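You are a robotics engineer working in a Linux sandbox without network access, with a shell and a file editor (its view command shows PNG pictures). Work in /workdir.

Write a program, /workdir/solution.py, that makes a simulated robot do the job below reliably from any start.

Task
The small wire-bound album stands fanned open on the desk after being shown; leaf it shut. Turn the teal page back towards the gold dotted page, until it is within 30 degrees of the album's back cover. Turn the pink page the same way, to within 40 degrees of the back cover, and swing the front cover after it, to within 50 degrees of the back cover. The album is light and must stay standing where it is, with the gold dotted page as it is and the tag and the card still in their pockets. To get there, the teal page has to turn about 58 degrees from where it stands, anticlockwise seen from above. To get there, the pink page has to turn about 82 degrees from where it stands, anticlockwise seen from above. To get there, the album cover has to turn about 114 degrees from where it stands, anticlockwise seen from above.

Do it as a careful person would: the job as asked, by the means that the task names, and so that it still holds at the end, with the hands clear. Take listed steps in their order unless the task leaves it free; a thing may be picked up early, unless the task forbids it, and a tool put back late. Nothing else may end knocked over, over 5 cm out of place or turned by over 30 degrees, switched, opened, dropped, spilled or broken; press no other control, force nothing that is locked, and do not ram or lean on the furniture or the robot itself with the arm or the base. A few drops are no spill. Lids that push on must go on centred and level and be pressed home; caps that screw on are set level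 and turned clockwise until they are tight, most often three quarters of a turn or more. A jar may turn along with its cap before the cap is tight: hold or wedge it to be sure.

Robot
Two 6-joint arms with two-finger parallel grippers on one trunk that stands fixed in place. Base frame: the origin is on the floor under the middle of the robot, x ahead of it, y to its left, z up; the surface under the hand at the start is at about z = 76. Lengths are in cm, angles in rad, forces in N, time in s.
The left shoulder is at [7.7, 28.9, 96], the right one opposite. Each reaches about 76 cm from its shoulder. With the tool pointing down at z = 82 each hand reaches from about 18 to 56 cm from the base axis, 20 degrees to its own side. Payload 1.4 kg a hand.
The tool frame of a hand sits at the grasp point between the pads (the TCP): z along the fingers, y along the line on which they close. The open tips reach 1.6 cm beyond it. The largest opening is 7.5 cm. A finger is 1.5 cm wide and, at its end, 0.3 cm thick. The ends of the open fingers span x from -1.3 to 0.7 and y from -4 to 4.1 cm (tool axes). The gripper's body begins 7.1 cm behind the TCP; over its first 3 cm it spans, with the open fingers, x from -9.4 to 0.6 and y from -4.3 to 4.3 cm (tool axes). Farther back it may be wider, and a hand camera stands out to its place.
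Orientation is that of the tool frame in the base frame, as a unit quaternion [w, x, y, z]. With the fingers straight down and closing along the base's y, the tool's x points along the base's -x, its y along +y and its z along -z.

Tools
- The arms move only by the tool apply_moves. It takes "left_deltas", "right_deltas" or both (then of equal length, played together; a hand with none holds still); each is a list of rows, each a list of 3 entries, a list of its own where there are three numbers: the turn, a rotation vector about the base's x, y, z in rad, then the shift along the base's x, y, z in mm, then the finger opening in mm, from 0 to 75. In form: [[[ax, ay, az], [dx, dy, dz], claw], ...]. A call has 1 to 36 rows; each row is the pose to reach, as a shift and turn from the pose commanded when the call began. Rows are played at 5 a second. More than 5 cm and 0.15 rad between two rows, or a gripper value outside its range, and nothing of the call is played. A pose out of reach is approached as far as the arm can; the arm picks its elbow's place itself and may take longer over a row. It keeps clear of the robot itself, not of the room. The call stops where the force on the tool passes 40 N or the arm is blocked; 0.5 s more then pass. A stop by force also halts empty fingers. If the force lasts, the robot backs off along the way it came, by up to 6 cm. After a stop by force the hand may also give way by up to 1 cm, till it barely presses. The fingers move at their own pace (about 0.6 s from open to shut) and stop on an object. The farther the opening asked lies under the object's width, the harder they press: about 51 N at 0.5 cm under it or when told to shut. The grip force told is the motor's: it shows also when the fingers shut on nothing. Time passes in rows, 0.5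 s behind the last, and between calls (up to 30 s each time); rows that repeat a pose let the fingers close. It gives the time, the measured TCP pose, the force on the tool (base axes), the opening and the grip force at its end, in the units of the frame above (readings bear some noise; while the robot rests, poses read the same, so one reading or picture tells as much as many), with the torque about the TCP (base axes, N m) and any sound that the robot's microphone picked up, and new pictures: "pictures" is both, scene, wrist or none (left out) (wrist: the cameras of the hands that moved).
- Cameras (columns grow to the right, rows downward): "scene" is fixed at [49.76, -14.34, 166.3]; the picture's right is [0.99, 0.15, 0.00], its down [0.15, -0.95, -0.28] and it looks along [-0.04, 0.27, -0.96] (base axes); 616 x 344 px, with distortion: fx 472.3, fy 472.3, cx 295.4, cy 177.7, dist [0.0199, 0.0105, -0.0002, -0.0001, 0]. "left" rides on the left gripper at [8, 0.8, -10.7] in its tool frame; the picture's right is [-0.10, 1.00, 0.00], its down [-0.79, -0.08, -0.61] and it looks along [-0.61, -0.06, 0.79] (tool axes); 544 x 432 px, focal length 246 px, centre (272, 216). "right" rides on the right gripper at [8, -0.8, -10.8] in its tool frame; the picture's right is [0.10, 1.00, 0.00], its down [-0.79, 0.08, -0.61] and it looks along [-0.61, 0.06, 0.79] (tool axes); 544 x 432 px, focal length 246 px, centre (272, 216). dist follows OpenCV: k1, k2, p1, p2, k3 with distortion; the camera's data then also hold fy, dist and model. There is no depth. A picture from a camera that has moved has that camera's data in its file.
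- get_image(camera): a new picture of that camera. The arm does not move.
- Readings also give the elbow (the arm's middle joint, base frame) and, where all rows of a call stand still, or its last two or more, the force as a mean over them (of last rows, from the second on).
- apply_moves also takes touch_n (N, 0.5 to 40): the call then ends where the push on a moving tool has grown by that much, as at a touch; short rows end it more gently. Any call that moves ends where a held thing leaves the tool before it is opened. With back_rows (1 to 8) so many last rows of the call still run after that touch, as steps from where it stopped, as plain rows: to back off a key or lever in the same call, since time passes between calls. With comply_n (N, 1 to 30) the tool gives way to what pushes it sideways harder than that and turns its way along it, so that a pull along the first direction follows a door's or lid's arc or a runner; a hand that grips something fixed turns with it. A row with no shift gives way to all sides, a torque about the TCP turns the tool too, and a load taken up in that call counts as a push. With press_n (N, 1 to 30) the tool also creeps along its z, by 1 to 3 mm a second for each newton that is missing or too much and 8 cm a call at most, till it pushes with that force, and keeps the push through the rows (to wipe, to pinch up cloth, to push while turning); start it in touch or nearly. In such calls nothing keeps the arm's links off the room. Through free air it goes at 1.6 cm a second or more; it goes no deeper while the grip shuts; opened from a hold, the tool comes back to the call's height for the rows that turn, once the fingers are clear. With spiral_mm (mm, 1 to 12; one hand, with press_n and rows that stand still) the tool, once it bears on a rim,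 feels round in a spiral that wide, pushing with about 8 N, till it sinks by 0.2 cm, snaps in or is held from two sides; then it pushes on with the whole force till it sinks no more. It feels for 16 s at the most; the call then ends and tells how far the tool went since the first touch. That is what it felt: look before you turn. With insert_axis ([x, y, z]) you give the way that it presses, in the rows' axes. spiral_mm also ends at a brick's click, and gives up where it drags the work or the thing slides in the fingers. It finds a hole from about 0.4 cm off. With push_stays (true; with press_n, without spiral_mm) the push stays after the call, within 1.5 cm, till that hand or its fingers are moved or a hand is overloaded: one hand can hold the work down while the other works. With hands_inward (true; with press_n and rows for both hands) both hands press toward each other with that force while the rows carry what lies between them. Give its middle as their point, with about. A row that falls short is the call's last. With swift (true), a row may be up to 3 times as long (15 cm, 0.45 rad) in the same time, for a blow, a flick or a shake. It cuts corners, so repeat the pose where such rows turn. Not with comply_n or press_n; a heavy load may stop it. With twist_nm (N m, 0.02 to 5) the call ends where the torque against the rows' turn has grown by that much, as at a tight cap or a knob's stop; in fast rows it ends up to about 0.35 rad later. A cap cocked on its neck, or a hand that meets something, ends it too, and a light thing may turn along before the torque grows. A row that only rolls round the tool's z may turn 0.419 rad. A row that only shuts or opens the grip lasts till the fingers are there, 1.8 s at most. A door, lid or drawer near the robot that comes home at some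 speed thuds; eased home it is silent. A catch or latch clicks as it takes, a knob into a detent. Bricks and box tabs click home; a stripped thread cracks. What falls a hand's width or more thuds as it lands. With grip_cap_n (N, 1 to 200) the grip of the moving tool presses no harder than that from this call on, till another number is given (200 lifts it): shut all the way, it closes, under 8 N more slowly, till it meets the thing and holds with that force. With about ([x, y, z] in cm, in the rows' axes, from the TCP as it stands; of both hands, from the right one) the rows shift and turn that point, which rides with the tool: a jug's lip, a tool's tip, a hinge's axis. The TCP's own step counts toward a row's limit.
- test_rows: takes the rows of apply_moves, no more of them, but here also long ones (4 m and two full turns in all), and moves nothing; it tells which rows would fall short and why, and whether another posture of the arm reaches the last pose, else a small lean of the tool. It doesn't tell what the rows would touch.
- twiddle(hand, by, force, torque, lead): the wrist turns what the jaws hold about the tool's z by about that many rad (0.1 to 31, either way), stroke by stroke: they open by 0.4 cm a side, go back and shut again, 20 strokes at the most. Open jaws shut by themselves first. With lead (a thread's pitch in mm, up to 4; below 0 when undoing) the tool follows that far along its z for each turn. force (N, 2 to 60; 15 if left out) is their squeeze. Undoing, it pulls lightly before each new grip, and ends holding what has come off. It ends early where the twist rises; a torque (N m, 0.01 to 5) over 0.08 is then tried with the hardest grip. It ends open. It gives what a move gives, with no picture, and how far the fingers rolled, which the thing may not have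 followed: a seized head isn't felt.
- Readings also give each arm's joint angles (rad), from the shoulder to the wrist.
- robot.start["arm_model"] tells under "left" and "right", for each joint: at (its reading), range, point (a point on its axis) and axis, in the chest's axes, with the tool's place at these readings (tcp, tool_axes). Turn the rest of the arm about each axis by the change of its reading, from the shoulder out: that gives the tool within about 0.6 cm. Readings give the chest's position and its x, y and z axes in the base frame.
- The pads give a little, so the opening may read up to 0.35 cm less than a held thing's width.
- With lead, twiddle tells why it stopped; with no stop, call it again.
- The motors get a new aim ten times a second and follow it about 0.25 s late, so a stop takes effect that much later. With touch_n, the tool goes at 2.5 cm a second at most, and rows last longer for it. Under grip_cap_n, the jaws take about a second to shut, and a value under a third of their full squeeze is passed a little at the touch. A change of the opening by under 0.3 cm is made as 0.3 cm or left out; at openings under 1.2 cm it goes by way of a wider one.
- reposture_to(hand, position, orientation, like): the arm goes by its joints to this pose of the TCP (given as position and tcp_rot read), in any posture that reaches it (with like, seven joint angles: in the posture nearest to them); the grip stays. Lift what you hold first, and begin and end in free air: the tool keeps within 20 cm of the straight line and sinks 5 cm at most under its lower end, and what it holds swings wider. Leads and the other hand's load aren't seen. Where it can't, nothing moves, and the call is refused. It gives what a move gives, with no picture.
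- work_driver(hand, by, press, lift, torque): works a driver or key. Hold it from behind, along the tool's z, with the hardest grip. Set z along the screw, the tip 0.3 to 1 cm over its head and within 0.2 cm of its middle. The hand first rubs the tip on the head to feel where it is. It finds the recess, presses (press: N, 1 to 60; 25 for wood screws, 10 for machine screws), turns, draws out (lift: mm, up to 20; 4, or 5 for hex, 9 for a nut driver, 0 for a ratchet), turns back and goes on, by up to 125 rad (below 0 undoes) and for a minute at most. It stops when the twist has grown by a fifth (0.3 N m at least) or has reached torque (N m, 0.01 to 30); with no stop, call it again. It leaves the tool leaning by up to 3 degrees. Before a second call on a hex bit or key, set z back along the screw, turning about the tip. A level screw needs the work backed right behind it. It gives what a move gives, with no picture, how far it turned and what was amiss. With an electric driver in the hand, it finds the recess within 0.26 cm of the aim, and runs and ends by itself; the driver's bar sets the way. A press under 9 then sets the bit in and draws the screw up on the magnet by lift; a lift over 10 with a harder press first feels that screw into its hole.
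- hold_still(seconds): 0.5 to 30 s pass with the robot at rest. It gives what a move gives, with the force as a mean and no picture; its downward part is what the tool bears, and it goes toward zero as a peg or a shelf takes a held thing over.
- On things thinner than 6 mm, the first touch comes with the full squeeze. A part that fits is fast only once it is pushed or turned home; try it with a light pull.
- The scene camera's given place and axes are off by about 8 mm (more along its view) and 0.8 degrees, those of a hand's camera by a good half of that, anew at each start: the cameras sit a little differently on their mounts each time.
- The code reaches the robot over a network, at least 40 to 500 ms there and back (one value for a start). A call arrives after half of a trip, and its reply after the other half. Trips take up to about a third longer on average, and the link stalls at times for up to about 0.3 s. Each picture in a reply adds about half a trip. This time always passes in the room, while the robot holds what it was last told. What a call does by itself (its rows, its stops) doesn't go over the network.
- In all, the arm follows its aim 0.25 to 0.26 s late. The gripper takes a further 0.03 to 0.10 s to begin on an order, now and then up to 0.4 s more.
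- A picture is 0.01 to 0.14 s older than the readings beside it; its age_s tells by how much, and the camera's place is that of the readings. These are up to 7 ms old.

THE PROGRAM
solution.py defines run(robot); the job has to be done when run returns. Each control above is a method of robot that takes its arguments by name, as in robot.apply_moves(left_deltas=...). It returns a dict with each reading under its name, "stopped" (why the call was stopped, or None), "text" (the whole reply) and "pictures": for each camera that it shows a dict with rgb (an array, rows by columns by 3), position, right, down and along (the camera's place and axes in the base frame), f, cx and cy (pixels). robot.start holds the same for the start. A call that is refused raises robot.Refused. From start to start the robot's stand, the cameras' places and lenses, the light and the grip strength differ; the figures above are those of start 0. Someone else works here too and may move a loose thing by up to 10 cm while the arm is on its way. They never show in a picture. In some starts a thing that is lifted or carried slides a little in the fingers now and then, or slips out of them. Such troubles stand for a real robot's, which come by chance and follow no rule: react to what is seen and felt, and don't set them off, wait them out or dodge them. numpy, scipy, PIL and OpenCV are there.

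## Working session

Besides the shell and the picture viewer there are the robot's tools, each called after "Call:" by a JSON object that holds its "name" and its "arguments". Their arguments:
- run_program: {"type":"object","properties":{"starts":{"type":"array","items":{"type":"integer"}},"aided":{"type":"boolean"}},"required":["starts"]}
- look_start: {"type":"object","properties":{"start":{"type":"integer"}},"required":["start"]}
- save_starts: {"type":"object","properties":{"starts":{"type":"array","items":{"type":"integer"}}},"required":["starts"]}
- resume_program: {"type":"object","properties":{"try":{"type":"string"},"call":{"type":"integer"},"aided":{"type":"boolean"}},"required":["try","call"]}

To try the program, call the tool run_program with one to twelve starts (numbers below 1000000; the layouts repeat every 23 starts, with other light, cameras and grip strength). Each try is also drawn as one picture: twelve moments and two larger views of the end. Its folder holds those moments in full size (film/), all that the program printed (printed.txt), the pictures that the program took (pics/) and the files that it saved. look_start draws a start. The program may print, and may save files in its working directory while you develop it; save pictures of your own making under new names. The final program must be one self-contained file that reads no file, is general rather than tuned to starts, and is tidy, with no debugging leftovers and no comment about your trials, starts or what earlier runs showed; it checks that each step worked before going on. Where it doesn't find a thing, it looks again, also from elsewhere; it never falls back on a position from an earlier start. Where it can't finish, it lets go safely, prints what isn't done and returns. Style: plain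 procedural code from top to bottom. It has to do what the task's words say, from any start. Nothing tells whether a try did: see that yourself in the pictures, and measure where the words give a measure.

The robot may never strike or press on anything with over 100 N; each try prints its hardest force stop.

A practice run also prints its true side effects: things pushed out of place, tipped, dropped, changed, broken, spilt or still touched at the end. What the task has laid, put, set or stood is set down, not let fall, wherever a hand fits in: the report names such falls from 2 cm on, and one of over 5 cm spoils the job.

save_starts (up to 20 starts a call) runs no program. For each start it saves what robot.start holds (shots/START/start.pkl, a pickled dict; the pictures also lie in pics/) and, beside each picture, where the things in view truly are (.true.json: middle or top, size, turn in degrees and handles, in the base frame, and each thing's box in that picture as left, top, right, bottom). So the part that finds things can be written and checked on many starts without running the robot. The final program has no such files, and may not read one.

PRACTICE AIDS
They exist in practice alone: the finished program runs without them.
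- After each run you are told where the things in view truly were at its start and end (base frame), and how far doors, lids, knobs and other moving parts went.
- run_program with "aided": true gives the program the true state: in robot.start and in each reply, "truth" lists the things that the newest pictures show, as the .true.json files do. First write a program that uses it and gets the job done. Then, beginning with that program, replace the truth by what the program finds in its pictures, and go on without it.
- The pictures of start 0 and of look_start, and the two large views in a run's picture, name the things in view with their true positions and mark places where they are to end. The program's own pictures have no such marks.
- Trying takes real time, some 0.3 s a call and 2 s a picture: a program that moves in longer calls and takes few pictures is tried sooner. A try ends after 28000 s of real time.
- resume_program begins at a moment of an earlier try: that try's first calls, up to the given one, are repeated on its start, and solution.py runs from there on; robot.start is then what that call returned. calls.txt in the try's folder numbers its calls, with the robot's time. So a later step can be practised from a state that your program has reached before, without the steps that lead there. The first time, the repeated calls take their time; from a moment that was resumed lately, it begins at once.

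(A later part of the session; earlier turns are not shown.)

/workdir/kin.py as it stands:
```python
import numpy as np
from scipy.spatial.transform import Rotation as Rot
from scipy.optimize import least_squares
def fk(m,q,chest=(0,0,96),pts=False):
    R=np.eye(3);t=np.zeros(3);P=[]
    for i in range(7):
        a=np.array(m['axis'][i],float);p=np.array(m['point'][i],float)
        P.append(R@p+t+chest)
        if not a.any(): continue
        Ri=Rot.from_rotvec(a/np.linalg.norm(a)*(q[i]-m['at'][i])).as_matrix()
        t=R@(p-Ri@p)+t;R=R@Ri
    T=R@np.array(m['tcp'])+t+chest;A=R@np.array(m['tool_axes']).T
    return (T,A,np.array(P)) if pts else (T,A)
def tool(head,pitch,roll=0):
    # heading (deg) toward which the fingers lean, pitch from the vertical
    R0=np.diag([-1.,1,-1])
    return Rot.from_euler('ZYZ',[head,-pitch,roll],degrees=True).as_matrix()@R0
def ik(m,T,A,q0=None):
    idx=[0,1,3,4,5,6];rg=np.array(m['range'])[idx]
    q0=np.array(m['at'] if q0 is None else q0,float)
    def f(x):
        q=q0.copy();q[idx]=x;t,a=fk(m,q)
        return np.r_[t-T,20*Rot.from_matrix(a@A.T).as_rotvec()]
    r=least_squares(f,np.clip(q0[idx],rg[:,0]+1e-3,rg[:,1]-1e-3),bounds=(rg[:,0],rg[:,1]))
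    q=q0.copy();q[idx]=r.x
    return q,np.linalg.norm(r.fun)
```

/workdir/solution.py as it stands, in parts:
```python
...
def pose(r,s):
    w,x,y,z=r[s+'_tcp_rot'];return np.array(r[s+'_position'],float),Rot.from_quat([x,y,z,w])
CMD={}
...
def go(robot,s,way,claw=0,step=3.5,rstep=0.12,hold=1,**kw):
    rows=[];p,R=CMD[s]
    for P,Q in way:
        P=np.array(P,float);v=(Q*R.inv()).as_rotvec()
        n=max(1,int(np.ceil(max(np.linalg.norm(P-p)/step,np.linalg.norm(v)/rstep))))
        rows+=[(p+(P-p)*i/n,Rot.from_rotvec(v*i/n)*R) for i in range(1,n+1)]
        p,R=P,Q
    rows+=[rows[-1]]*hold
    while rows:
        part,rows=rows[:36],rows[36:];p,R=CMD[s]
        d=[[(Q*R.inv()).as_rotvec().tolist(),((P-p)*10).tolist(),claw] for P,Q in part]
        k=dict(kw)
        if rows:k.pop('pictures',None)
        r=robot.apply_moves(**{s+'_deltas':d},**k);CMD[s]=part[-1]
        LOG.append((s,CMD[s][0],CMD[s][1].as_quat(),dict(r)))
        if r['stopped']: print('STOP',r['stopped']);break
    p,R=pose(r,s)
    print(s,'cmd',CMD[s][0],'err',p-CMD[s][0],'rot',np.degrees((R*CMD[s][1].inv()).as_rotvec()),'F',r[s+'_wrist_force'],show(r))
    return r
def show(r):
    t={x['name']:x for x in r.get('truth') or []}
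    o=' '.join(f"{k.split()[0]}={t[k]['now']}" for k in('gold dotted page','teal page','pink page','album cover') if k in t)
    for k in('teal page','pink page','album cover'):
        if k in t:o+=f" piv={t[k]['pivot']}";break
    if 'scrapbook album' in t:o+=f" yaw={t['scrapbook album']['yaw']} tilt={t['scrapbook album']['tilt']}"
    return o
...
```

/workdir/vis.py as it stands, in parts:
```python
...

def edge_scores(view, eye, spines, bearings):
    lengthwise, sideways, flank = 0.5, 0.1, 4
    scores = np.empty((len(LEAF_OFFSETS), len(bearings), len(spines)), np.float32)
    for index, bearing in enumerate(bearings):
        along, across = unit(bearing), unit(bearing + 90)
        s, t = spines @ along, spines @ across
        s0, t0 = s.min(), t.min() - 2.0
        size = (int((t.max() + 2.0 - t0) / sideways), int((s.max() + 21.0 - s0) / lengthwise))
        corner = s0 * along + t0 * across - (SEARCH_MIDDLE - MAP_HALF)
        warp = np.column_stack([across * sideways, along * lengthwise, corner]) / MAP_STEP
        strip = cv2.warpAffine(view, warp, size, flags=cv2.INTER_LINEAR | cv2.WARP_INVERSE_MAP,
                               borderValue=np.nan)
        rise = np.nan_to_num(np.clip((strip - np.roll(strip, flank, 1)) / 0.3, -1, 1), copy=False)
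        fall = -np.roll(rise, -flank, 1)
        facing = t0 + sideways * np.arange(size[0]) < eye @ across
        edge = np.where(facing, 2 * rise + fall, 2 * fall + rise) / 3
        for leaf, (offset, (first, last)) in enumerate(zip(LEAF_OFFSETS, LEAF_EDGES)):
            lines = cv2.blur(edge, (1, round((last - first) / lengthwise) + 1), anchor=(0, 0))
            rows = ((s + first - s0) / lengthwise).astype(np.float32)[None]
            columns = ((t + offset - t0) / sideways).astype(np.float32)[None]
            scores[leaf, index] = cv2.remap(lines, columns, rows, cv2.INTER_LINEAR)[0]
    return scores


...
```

```bash
cd /workdir; cat > final.py <<'E'
"""Leaf a standing, wire-bound album shut.

The album is found by the bright top edges of its leaves, which fan out from the spine.
Each leaf in turn is nudged round the spine with the tips of the shut fingers: nothing is
gripped, so the light album is not dragged along. After every stroke the hand leaves and
the leaves are measured again.

Lengths are in cm and angles in degrees. A bearing is a direction on the desk,
anticlockwise from the base's x; a leaf's opening is its angle from the back cover.
"""
import cv2
import numpy as np
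from scipy.spatial.transform import Rotation

# The leaves in the order of the binding, and what the job asks of them.
BACK, GOLD, TEAL, PINK, COVER = range(5)
NAMES = {TEAL: "teal page", PINK: "pink page", COVER: "front cover"}
LIMITS = {TEAL: 30.0, PINK: 40.0, COVER: 50.0}
GOALS = {TEAL: 15.0, PINK: 22.0, COVER: 30.0}
GOAL_TOLERANCE = 4.0
LEAF_SPACING = 7.0

# The album's shape: how high it stands, how far each leaf lies beside the spine's axis
# (anticlockwise) and the stretch of its top edge that tag, ribbon and neighbours leave bare.
DESK_Z = 76.0
TOP_Z = DESK_Z + 12.45
LEAF_OFFSETS = (0.95, 0.65, 0.45, 0.2, -0.55)
LEAF_EDGES = ((0.5, 18.0), (8.0, 18.0), (1.5, 18.0), (8.0, 19.0), (0.5, 19.5))

# The search: the square within the arms' reach where the spine may stand, the least angle
# at which two edges are told apart, and the most by which the gold page stands off the back.
SEARCH_MIDDLE = np.array([58.0, 0.0])
SEARCH_HALF = 22.0
VIEW_HALF = SEARCH_HALF + 25.0
VIEW_STEP = 0.1
MIN_GAP = 3.0
GOLD_GAP = 12.0
MIN_FAN_SCORE = 0.58
MIN_LEAF_SCORE = 0.33

# The strokes: the fingertip's distance from the spine and its height.
HOVER = (23.0, TOP_Z + 8.5)
ENTRY = (22.0, TOP_Z - 0.5)
PUSH = (14.0, TOP_Z - 4.0)
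STANDOFF = 20.0
FIRST_STROKE_MARGIN = 14.0
MAX_STROKES = 8

# The arms. Poses are a TCP position with the hand's heading, pitch and roll.
FINGERTIP = 1.6
MAX_WRIST_YAW = 40.0
SHOULDERS = {"left": np.array([6.0, 30.0]), "right": np.array([6.0, -30.0])}
RESTS = {"left": ([32.0, 42.0, 100.0], (25, 35, 0)),
         "right": ([32.0, -42.0, 100.0], (-25, 35, 0))}
LOOKOUTS = {"right": ([52.0, -3.5, 114.0], (61, 48, -109)),
            "left": ([52.0, -2.5, 114.0], (-42, 44, 106))}


# ---------------------------------------------------------------- finding the album

def unit(bearing):
    """The horizontal unit vector of a bearing."""
    return np.array([np.cos(np.radians(bearing)), np.sin(np.radians(bearing))])


def top_view(picture):
    """The picture's log brightness in red, mapped onto the plane of the album's top edges."""
    ticks = np.arange(-VIEW_HALF, VIEW_HALF, VIEW_STEP)
    x, y = np.meshgrid(SEARCH_MIDDLE[0] + ticks, SEARCH_MIDDLE[1] + ticks)
    rays = np.dstack([x, y, np.full_like(x, TOP_Z)]) - picture["position"]
    depth = np.maximum(rays @ picture["along"], 1.0)
    u, v = rays @ picture["right"] / depth, rays @ picture["down"] / depth
    k1, k2 = picture.get("dist", (0.0, 0.0))[:2]
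    radius2 = np.minimum(u * u + v * v, 2.0)
    focal = picture["f"] * (1 + k1 * radius2 + k2 * radius2 ** 2)
    columns, rows = picture["cx"] + focal * u, picture["cy"] + focal * v
    red = cv2.GaussianBlur(picture["rgb"][..., 0].astype(np.float32), (0, 0), 0.5)
    return cv2.remap(np.log(red + 15), columns.astype(np.float32), rows.astype(np.float32),
                     cv2.INTER_LINEAR, borderValue=np.nan)


def edge_scores(view, eye, spines, bearings):
    """How well each leaf's top edge shows (-1 to 1), by leaf, bearing and place of the spine.

    An edge is brighter than what lies to both sides of it. The side toward the camera
    counts less, because the leaf's own face is seen there.
    """
    row_step, column_step, flank, full_contrast = 0.5, 0.1, 4, 0.3
    scores = np.empty((len(LEAF_OFFSETS), len(bearings), len(spines)), np.float32)
    for index, bearing in enumerate(bearings):
        along, across = unit(bearing), unit(bearing + 90)
        s, t = spines @ along, spines @ across
        s0, t0 = s.min(), t.min() - 2.0
        size = int((t.max() + 2.0 - t0) / column_step), int((s.max() + 21.0 - s0) / row_step)
        corner = s0 * along + t0 * across - (SEARCH_MIDDLE - VIEW_HALF)
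        warp = np.column_stack([across * column_step, along * row_step, corner]) / VIEW_STEP
        strip = cv2.warpAffine(view, warp, size, borderValue=np.nan,
                               flags=cv2.INTER_LINEAR | cv2.WARP_INVERSE_MAP)
        rise = np.nan_to_num(np.clip((strip - np.roll(strip, flank, 1)) / full_contrast, -1, 1))
        fall = -np.roll(rise, -flank, 1)
        before_eye = t0 + column_step * np.arange(size[0]) < eye @ across
        edge = np.where(before_eye, 2 * rise + fall, rise + 2 * fall) / 3
        for leaf, (offset, (first, last)) in enumerate(zip(LEAF_OFFSETS, LEAF_EDGES)):
            lines = cv2.blur(edge, (1, round((last - first) / row_step) + 1), anchor=(0, 0))
            rows = ((s + first - s0) / row_step).astype(np.float32)[None]
            columns = ((t + offset - t0) / column_step).astype(np.float32)[None]
            scores[leaf, index] = cv2.remap(lines, columns, rows, cv2.INTER_LINEAR)[0]
    return scores


def best_fan(view, eye, middle, half, step, turn_step):
    """The spine within a square and the bearings, in binding order, that show best."""
    ticks = np.arange(-half, half + step / 2, step)
    spines = middle + np.dstack(np.meshgrid(ticks, ticks)).reshape(-1, 2)
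    bearings = np.arange(-20.0, -280.0, -turn_step)
    totals = edge_scores(view, eye, spines, bearings)
    gap, span = round(MIN_GAP / turn_step), round((GOLD_GAP - MIN_GAP) / turn_step)
    for leaf in (GOLD, TEAL, PINK, COVER):
        if leaf == GOLD:
            before = cv2.dilate(totals[BACK], np.ones((span + 1, 1), np.uint8), anchor=(0, span))
        else:
            before = np.maximum.accumulate(totals[leaf - 1], axis=0)
        totals[leaf, :gap] = -np.inf
        totals[leaf, gap:] += before[:-gap]
    index, spine = np.unravel_index(totals[COVER].argmax(), totals[COVER].shape)
    chosen = [index]
    for leaf in (PINK, TEAL, GOLD, BACK):
        high = chosen[0] - gap
        low = max(high - span, 0) if leaf == BACK else 0
        chosen.insert(0, low + totals[leaf, low:high + 1, spine].argmax())
    scores = np.diff(totals[np.arange(len(chosen)), chosen, spine], prepend=0.0)
    return spines[spine], bearings[chosen], scores


def find_album(robot, camera):
    """The album in a new picture of this camera, or None where it doesn't show clearly."""
    picture = robot.get_image(camera=camera)["pictures"][camera]
    view, eye = top_view(picture), np.asarray(picture["position"])[:2]
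    spine, _, _ = best_fan(view, eye, SEARCH_MIDDLE, SEARCH_HALF, 0.4, 1.0)
    spine, bearings, scores = best_fan(view, eye, spine, 1.5, 0.1, 0.5)
    if scores.mean() < MIN_FAN_SCORE or scores.min() < MIN_LEAF_SCORE:
        return None
    return {"camera": camera, "spine": spine, "bearings": bearings,
            "openings": bearings[BACK] - bearings}


def locate_album(robot):
    """Find the album from overhead, or failing that with a hand's camera held above it."""
    for _ in range(2):
        album = find_album(robot, "scene") or find_album(robot, "scene")
        for hand, lookout in LOOKOUTS.items():
            if album is None:
                swing_to(robot, hand, lookout)
                album = find_album(robot, hand)
                swing_to(robot, hand, RESTS[hand])
        if album is not None:
            return album
    return None


def same_place(album, other, shift=1.5, turn=5.0):
    """Whether two sightings by one camera have the spine and the back cover alike."""
    return (other is not None and album["camera"] == other["camera"]
            and np.linalg.norm(album["spine"] - other["spine"]) <= shift
            and abs(album["bearings"][BACK] - other["bearings"][BACK]) <= turn)


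# ---------------------------------------------------------------- moving the hands

def attitude(heading, pitch, roll=0.0):
    """The tool's orientation with the fingers pitched from straight down toward a heading."""
    return Rotation.from_euler("ZYZ", [heading, 180 - pitch, -roll], degrees=True)


def read_pose(reading, hand):
    """A hand's measured position and orientation."""
    w, x, y, z = reading[hand + "_tcp_rot"]
    return np.array(reading[hand + "_position"]), Rotation.from_quat([x, y, z, w])


def make_rows(start, poses, step, turn_step):
    """Rows, with the fingers shut, that lead from a start pose through the poses."""
    rows = []
    for (from_position, from_turn), (position, turn) in zip([start] + poses, poses):
        shift, swing = position - from_position, (turn * from_turn.inv()).as_rotvec()
        count = int(max(np.linalg.norm(shift) / step, np.linalg.norm(swing) / turn_step)) + 1
        for part in np.arange(1, count + 1) / count:
            row_turn = Rotation.from_rotvec(part * swing) * from_turn * start[1].inv()
            row_shift = 10 * (from_position + part * shift - start[0])
            rows.append([row_turn.as_rotvec().tolist(), row_shift.tolist(), 0])
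    return rows


def move(robot, hand, poses, step=4.0):
    """Move a hand through poses; return its fingertip's place, or None if it didn't arrive."""
    start = read_pose(robot.hold_still(seconds=0.5), hand)
    reading = robot.apply_moves(**{hand + "_deltas": make_rows(start, poses, step, 0.13)})
    position, turn = read_pose(reading, hand)
    if reading["stopped"] or np.linalg.norm(position - poses[-1][0]) > 3.5:
        return None
    return position + turn.apply([0, 0, FINGERTIP])


def swing_to(robot, hand, pose):
    """Take a hand through free air to a far pose, by the arm's joints."""
    position, angles = pose
    x, y, z, w = attitude(*angles).as_quat()
    robot.reposture_to(hand=hand, position=position, orientation=[w, x, y, z])


def withdraw(robot, hand):
    """Lift a hand clear of the album and take it to its rest; tell whether it got there."""
    position, turn = read_pose(robot.hold_still(seconds=0.5), hand)
    rest, angles = RESTS[hand]
    poses = [(np.array(rest), attitude(*angles))]
    if position[2] < HOVER[1] - 3.0:
        poses.insert(0, (np.append(position[:2], HOVER[1]), turn))
    return move(robot, hand, poses) is not None


# ---------------------------------------------------------------- turning the leaves

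def tip_place(album, leaf, bearing, radius):
    """Where the fingertip meets a leaf's front face when the leaf stands at a bearing."""
    beside = LEAF_OFFSETS[leaf] - 0.5
    return album["spine"] + radius * unit(bearing) + beside * unit(bearing + 90)


def wrist_yaw(album, leaf, hand, bearing, radius):
    """The arm's own heading toward a place on a leaf's arc, and the yaw wanted on top of it.

    The fingers should point a little into the push, so that their tip touches first, but
    not so much that the hand behind them swings into the next leaf.
    """
    dx, dy = tip_place(album, leaf, bearing, radius) - SHOULDERS[hand]
    heading = np.degrees(np.arctan2(dy, dx))
    inward = bearing + 180
    room = bearing - album["bearings"][leaf + 1] - 10 if leaf != COVER else np.inf
    slant = min(max(inward - heading, 20.0), room, 110.0)
    return heading, inward - slant - heading


def finger_pose(album, leaf, hand, bearing, station, max_yaw=MAX_WRIST_YAW):
    """The pose with the fingertip at a bearing and at a station's radius and height."""
    radius, height = station
    tip = tip_place(album, leaf, bearing, radius)
    heading, yaw = wrist_yaw(album, leaf, hand, bearing, radius)
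    pitch = np.interp(np.linalg.norm(tip - SHOULDERS[hand]), [58.0, 72.0], [50.0, 64.0])
    turn = attitude(heading + np.clip(yaw, -max_yaw, max_yaw), pitch)
    return np.append(tip, height) - turn.apply([0, 0, FINGERTIP]), turn


def plan_stroke(robot, album, leaf, goal, leads, push):
    """Choose a hand and the poses of one stroke toward an opening; None if neither reaches.

    leads holds, by hand, the bearing at which it last left a leaf and how far that leaf
    was then seen ahead of its fingertip. Without a lead from nearby, the stroke stops
    short by as much as camera and arm may be off.
    """
    now, target = album["bearings"][leaf], album["bearings"][BACK] - goal
    first = now - STANDOFF
    if leaf != COVER:
        first = max(first, (now + album["bearings"][leaf + 1]) / 2)

    def effort(hand):
        yaw = wrist_yaw(album, leaf, hand, first, push[0])[1]
        return abs(yaw) + np.linalg.norm(tip_place(album, leaf, target, push[0]) - SHOULDERS[hand])

    reading = robot.hold_still(seconds=0.5)
    for hand in sorted(SHOULDERS, key=effort):
        seen_at, lead = leads.get(hand, (np.inf, 0.0))
        last = target - (lead if abs(target - seen_at) <= 30.0 else FIRST_STROKE_MARGIN)
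        last = max(last, first + 4.0)
        for share in (1.0, 0.8, 0.6):
            end = first + share * (last - first)
            arc = np.linspace(first, end, min(int((end - first) / 4) + 2, 24))
            stroke = {
                "hand": hand, "end": end,
                "hover": [finger_pose(album, leaf, hand, first, HOVER, max_yaw=0.0)],
                "enter": [finger_pose(album, leaf, hand, first, place) for place in (ENTRY, push)],
                "sweep": [finger_pose(album, leaf, hand, bearing, push) for bearing in arc[1:]],
                "leave": [finger_pose(album, leaf, hand, max(end - 12.0, first), place)
                          for place in (push, HOVER)]}
            poses = stroke["hover"] + stroke["enter"] + stroke["sweep"] + stroke["leave"]
            rows = make_rows(read_pose(reading, hand), poses, np.inf, np.inf)
            if "every row is in reach" in robot.test_rows(**{hand + "_deltas": rows})["text"]:
                return stroke
    return None


def play_stroke(robot, album, stroke, confirm):
    """Play a stroke; return how far it fell short in degrees, or None if it wasn't made.

    With confirm, the album must still be seen in its place when the hand has come near.
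    """
    hand = stroke["hand"]
    if move(robot, hand, stroke["hover"]) is None:
        return None
    if confirm and not same_place(album, find_album(robot, "scene")):
        return None
    if move(robot, hand, stroke["enter"], step=2.0) is None:
        return None
    tip = move(robot, hand, stroke["sweep"], step=2.0)
    move(robot, hand, stroke["leave"], step=2.0)
    return tip


def turn_leaf(robot, album, leaf, leads):
    """Turn one leaf to its goal; return the last sighting and what went wrong, or None."""
    goal = max(GOALS[leaf], album["openings"][leaf - 1] + LEAF_SPACING)
    goal = min(goal, LIMITS[leaf] - 2 * GOAL_TOLERANCE)
    push, confirm = PUSH, True
    for _ in range(MAX_STROKES):
        if album["openings"][leaf] <= goal + GOAL_TOLERANCE:
            break
        stroke = plan_stroke(robot, album, leaf, goal, leads, push)
        if stroke is None:
            return album, "it is out of reach"
        tip = play_stroke(robot, album, stroke, confirm)
        if not withdraw(robot, stroke["hand"]):
            return album, f"the {stroke['hand']} hand is blocked"
        before, album = album, locate_album(robot)
        if album is None:
            return before, "the album is no longer seen"
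        stayed = same_place(before, album)
        confirm = tip is not None or not stayed
        if not stayed:
            leads.clear()
        elif tip is not None:
            bearing = album["bearings"][leaf]
            ahead = (tip_place(album, leaf, bearing, 0.0) - tip[:2]) @ unit(bearing + 90)
            lead = np.degrees(ahead / push[0])
            if abs(lead) <= FIRST_STROKE_MARGIN + 4.0:
                leads[stroke["hand"]] = bearing, lead
            elif lead < 0:
                # The finger passed the leaf's end: the next stroke reaches farther in.
                push = (max(push[0] - 2.0, PUSH[0] - 4.0), push[1])
    if album["openings"][leaf] > LIMITS[leaf] - GOAL_TOLERANCE:
        return album, "it doesn't follow the finger"
    return album, None


def shut_album(robot):
    """Do the job; return the list of what isn't done."""
    if not all([withdraw(robot, hand) for hand in RESTS]):
        return ["a hand is blocked, so no leaf is turned"]
    first = album = locate_album(robot)
    if album is None:
        return ["the album isn't found, so no leaf is turned"]
    undone, leads = [], {}
    for leaf in NAMES:
        album, trouble = turn_leaf(robot, album, leaf, leads)
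        if trouble:
            undone.append(f"stopped at the {NAMES[leaf]}: {trouble}")
            break
    for leaf, name in NAMES.items():
        opening = album["openings"][leaf]
        print(f"{name}: last seen {opening:.0f} degrees from the back cover")
        if opening > LIMITS[leaf]:
            undone.append(f"the {name} isn't within {LIMITS[leaf]:.0f} degrees")
    if abs(album["openings"][GOLD] - first["openings"][GOLD]) > 5.0:
        undone.append("the gold dotted page has turned")
    if album["camera"] == first["camera"] and not same_place(first, album, 3.0, 10.0):
        undone.append("the album doesn't stand where it was first seen")
    return undone


def run(robot):
    try:
        undone = shut_album(robot)
    except robot.Refused as refusal:
        undone = [f"the album isn't shut: a move was refused ({refusal})"]
        for hand in RESTS:
            try:
                withdraw(robot, hand)
            except robot.Refused:
                undone.append(f"the {hand} hand isn't back at its rest")
    print("Not done: " + "; ".join(undone) if undone else "The album is shut.")
E
cat > harness.py <<'E'


# ======== practice harness ========
import pickle
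np.set_printoptions(precision=1, suppress=True, linewidth=200)
_run, _find, _best, _plan, _move, _locate = run, find_album, best_fan, plan_stroke, move, locate_album
LOG = []
OUT = []
LAST = {}
def say(*a):
    OUT.append(' '.join(str(x) for x in a))
def best_fan(*a):
    LAST['fan'] = _best(*a); return LAST['fan']
class Spy:
    def __init__(s, r): s.r = r; s.Refused = r.Refused; s.start = r.start
    def __getattr__(s, n): return getattr(s.r, n)
    def get_image(s, camera):
        r = s.r.get_image(camera=camera); LAST['reply'] = r
        LOG.append(dict(r, kind=LAST.get('kind', 'x')))
        if camera == 'scene' and BLIND:
            p = dict(r['pictures']['scene']); p['rgb'] = p['rgb'] * 0 + 60; r = dict(r, pictures={'scene': p})
        return r
    def test_rows(s, **k):
        r = s.r.test_rows(**k)
        if 'every row' not in r['text']: say('  test:', r['text'][:200])
        return r
def truth(r):
    t = {x['name']: x for x in r.get('truth') or []}
    return [t[k]['now'] if k in t else None for k in ('gold dotted page', 'teal page', 'pink page', 'album cover')], t.get('teal page', {}).get('pivot')
def find_album(robot, camera):
    a = _find(robot, camera); s, b, sc = LAST['fan']
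    say('  see', camera, a is not None, s, 'back', b[0], b[0] - b[1:], (100 * sc).astype(int), 'true', *truth(LAST['reply'])); return a
def plan_stroke(robot, album, leaf, goal, leads, push):
    s = _plan(robot, album, leaf, goal, leads, push)
    say('plan', NAMES[leaf], 'goal', goal, s and (s['hand'], round(float(album['bearings'][0] - s['end']), 1)), {k: np.round(v, 1) for k, v in leads.items()}, push[0]); return s
def move(robot, hand, poses, step=4.0):
    t = _move(robot, hand, poses, step)
    if t is None: say('  MOVE FAILED', hand, poses[-1][0])
    return t
def locate_album(robot):
    LAST['kind'] = 'park'; a = _locate(robot)
    LAST['n'] = LAST.get('n', 0) + 1
    if EXTRA_LOOKS and LAST['n'] in (1, 2, 4, 6):
        for hand, name, pose in EXTRA_LOOKS:
            LAST['kind'] = name
            try:
                swing_to(robot, hand, pose); find_album(robot, hand); swing_to(robot, hand, RESTS[hand])
            except robot.Refused as e: say('refused', name, e)
    LAST['kind'] = 'hover'
    return a
def run(robot):
    try: _run(Spy(robot))
    finally:
        open('trace.txt', 'w').write('\n'.join(OUT) + '\n')
        if robot.start.get('truth'): pickle.dump((LOG, robot.start['arm_model']), open('log.pkl', 'wb'))
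E
cat > cfg.py <<'E'
BLIND = False
EXTRA_LOOKS = [('right','rlow',LOOKOUTS['right']),('left','llow',LOOKOUTS['left']),('right','rhigh',([43.5,-2.6,128.],(28,53,119)))]
E
python3 - <<'E'
import final,numpy as np
from kin import tool
print(np.abs(final.attitude(61,48,-109).as_matrix()-tool(61,48,-109)).max())
E
cat final.py harness.py cfg.py > solution.py
```

```text
1.1102230246251565e-16
```

Call:
{"name": "run_program", "arguments": {"starts": [18], "aided": true}}

```text
start 18: the program ran to its end; ended at 197 s after 118 calls; force stops 0; side effects: none; picture: runs/007_start18/film.png
truly, at the start (base frame, cm): teal page middle [54.4, -2.2, 82.3], turned to 70.0 degrees (shut 0.0, open 182.0); pink page middle [53.7, 3.0, 82.0], turned to 100.0 degrees (shut 0.0, open 186.0); album cover middle [55.2, 9.9, 82.2], turned to 139.3 degrees (shut 0.0, open 194.0); journal card middle [51.7, -3.7, 84.8], turned -150.0 degrees; dotted tag middle [56.6, 3.2, 84.0], turned -180.0 degrees; gold dotted page middle [64.5, -6.6, 82.6], turned to 3.2 degrees (shut 0.0, open 178.0); scrapbook album middle [64.5, -6.2, 82.2], turned -90.0 degrees; blank chipboard tag middle [48.8, -49.0, 76.4], turned -87.0 degrees; metal table lamp middle [65.0, 33.4, 108.1], turned -90.0 degrees; lamp button middle [62.6, 29.3, 78.9], slid to -0.0 (shut 0.0, open 0.4); scrapbook layout middle [75.5, -18.5, 91.3], turned -90.0 degrees; lid middle [69.6, -44.0, 85.6], turned -112.0 degrees
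truly, at the end (base frame, cm): teal page middle [62.6, -7.1, 82.3], turned to 14.0 degrees (shut 0.0, open 182.0); pink page middle [61.0, -6.1, 82.0], turned to 22.0 degrees (shut 0.0, open 186.0); album cover middle [59.1, -6.7, 82.2], turned to 29.2 degrees (shut 0.0, open 194.0); blank chipboard tag middle [48.8, -49.0, 76.4], turned -87.0 degrees; blank chipboard tag middle [49.2, -58.5, 76.4], turned -92.0 degrees; metal table lamp middle [65.0, 33.4, 108.1], turned -90.0 degrees; craft mat middle [53.0, -58.5, 76.1], turned -90.0 degrees; blank chipboard tag middle [49.6, -68.0, 76.4], turned -85.0 degrees; lamp button middle [62.6, 29.3, 78.9], slid to -0.0 (shut 0.0, open 0.4); lid middle [69.6, -44.0, 85.6], turned -112.0 degrees; lid middle [69.0, -53.2, 85.6], turned -59.0 degrees; lid middle [71.2, -48.6, 85.6], turned -80.0 degrees; white paint bottle middle [69.6, -44.0, 81.0], turned -112.0 degrees; pink paint bottle middle [69.0, -53.2, 81.0], turned -59.0 degrees; teal paint bottle middle [71.2, -48.6, 81.0], turned -80.0 degrees; lamp shade middle [65.0, 33.4, 128.9], turned to 0.0 degrees (shut 0.0, open 360.0)
truly, parts that move: teal page turns from 0 (shut) to 182 (open) degrees: 70 at the start, 13.6 to 70 on the way, 14 at the end; pink page turns from 0 (shut) to 186 (open) degrees: 100 at the start, 21.7 to 100.9 on the way, 22 at the end; album cover turns from 0 (shut) to 194 (open) degrees: 139.3 at the start, 29.2 to 140.5 on the way, 29.2 at the end; gold dotted page turns from 0 (shut) to 178 (open) degrees: 3.2 at the start, 1.8 to 3.2 on the way, 1.8 at the end; lamp button slides from 0 (shut) to 4 (open) mm: -0 at the start, -0 to -0 on the way, -0 at the end; lamp shade turns from 0 (shut) to 360 (open) degrees: 0 at the start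, 0 to 0 on the way, 0 at the end; gold drawer slides from 0 (shut) to 240 (open) mm: 0 at the start, 0 to 0 on the way, 0 at the end; teal drawer slides from 0 (shut) to 240 (open) mm: 0 at the start, 0 to 0 on the way, 0 at the end
teal page: last seen 16 degrees from the back cover
pink page: last seen 24 degrees from the back cover
front cover: last seen 30 degrees from the back cover
The album is shut.
```

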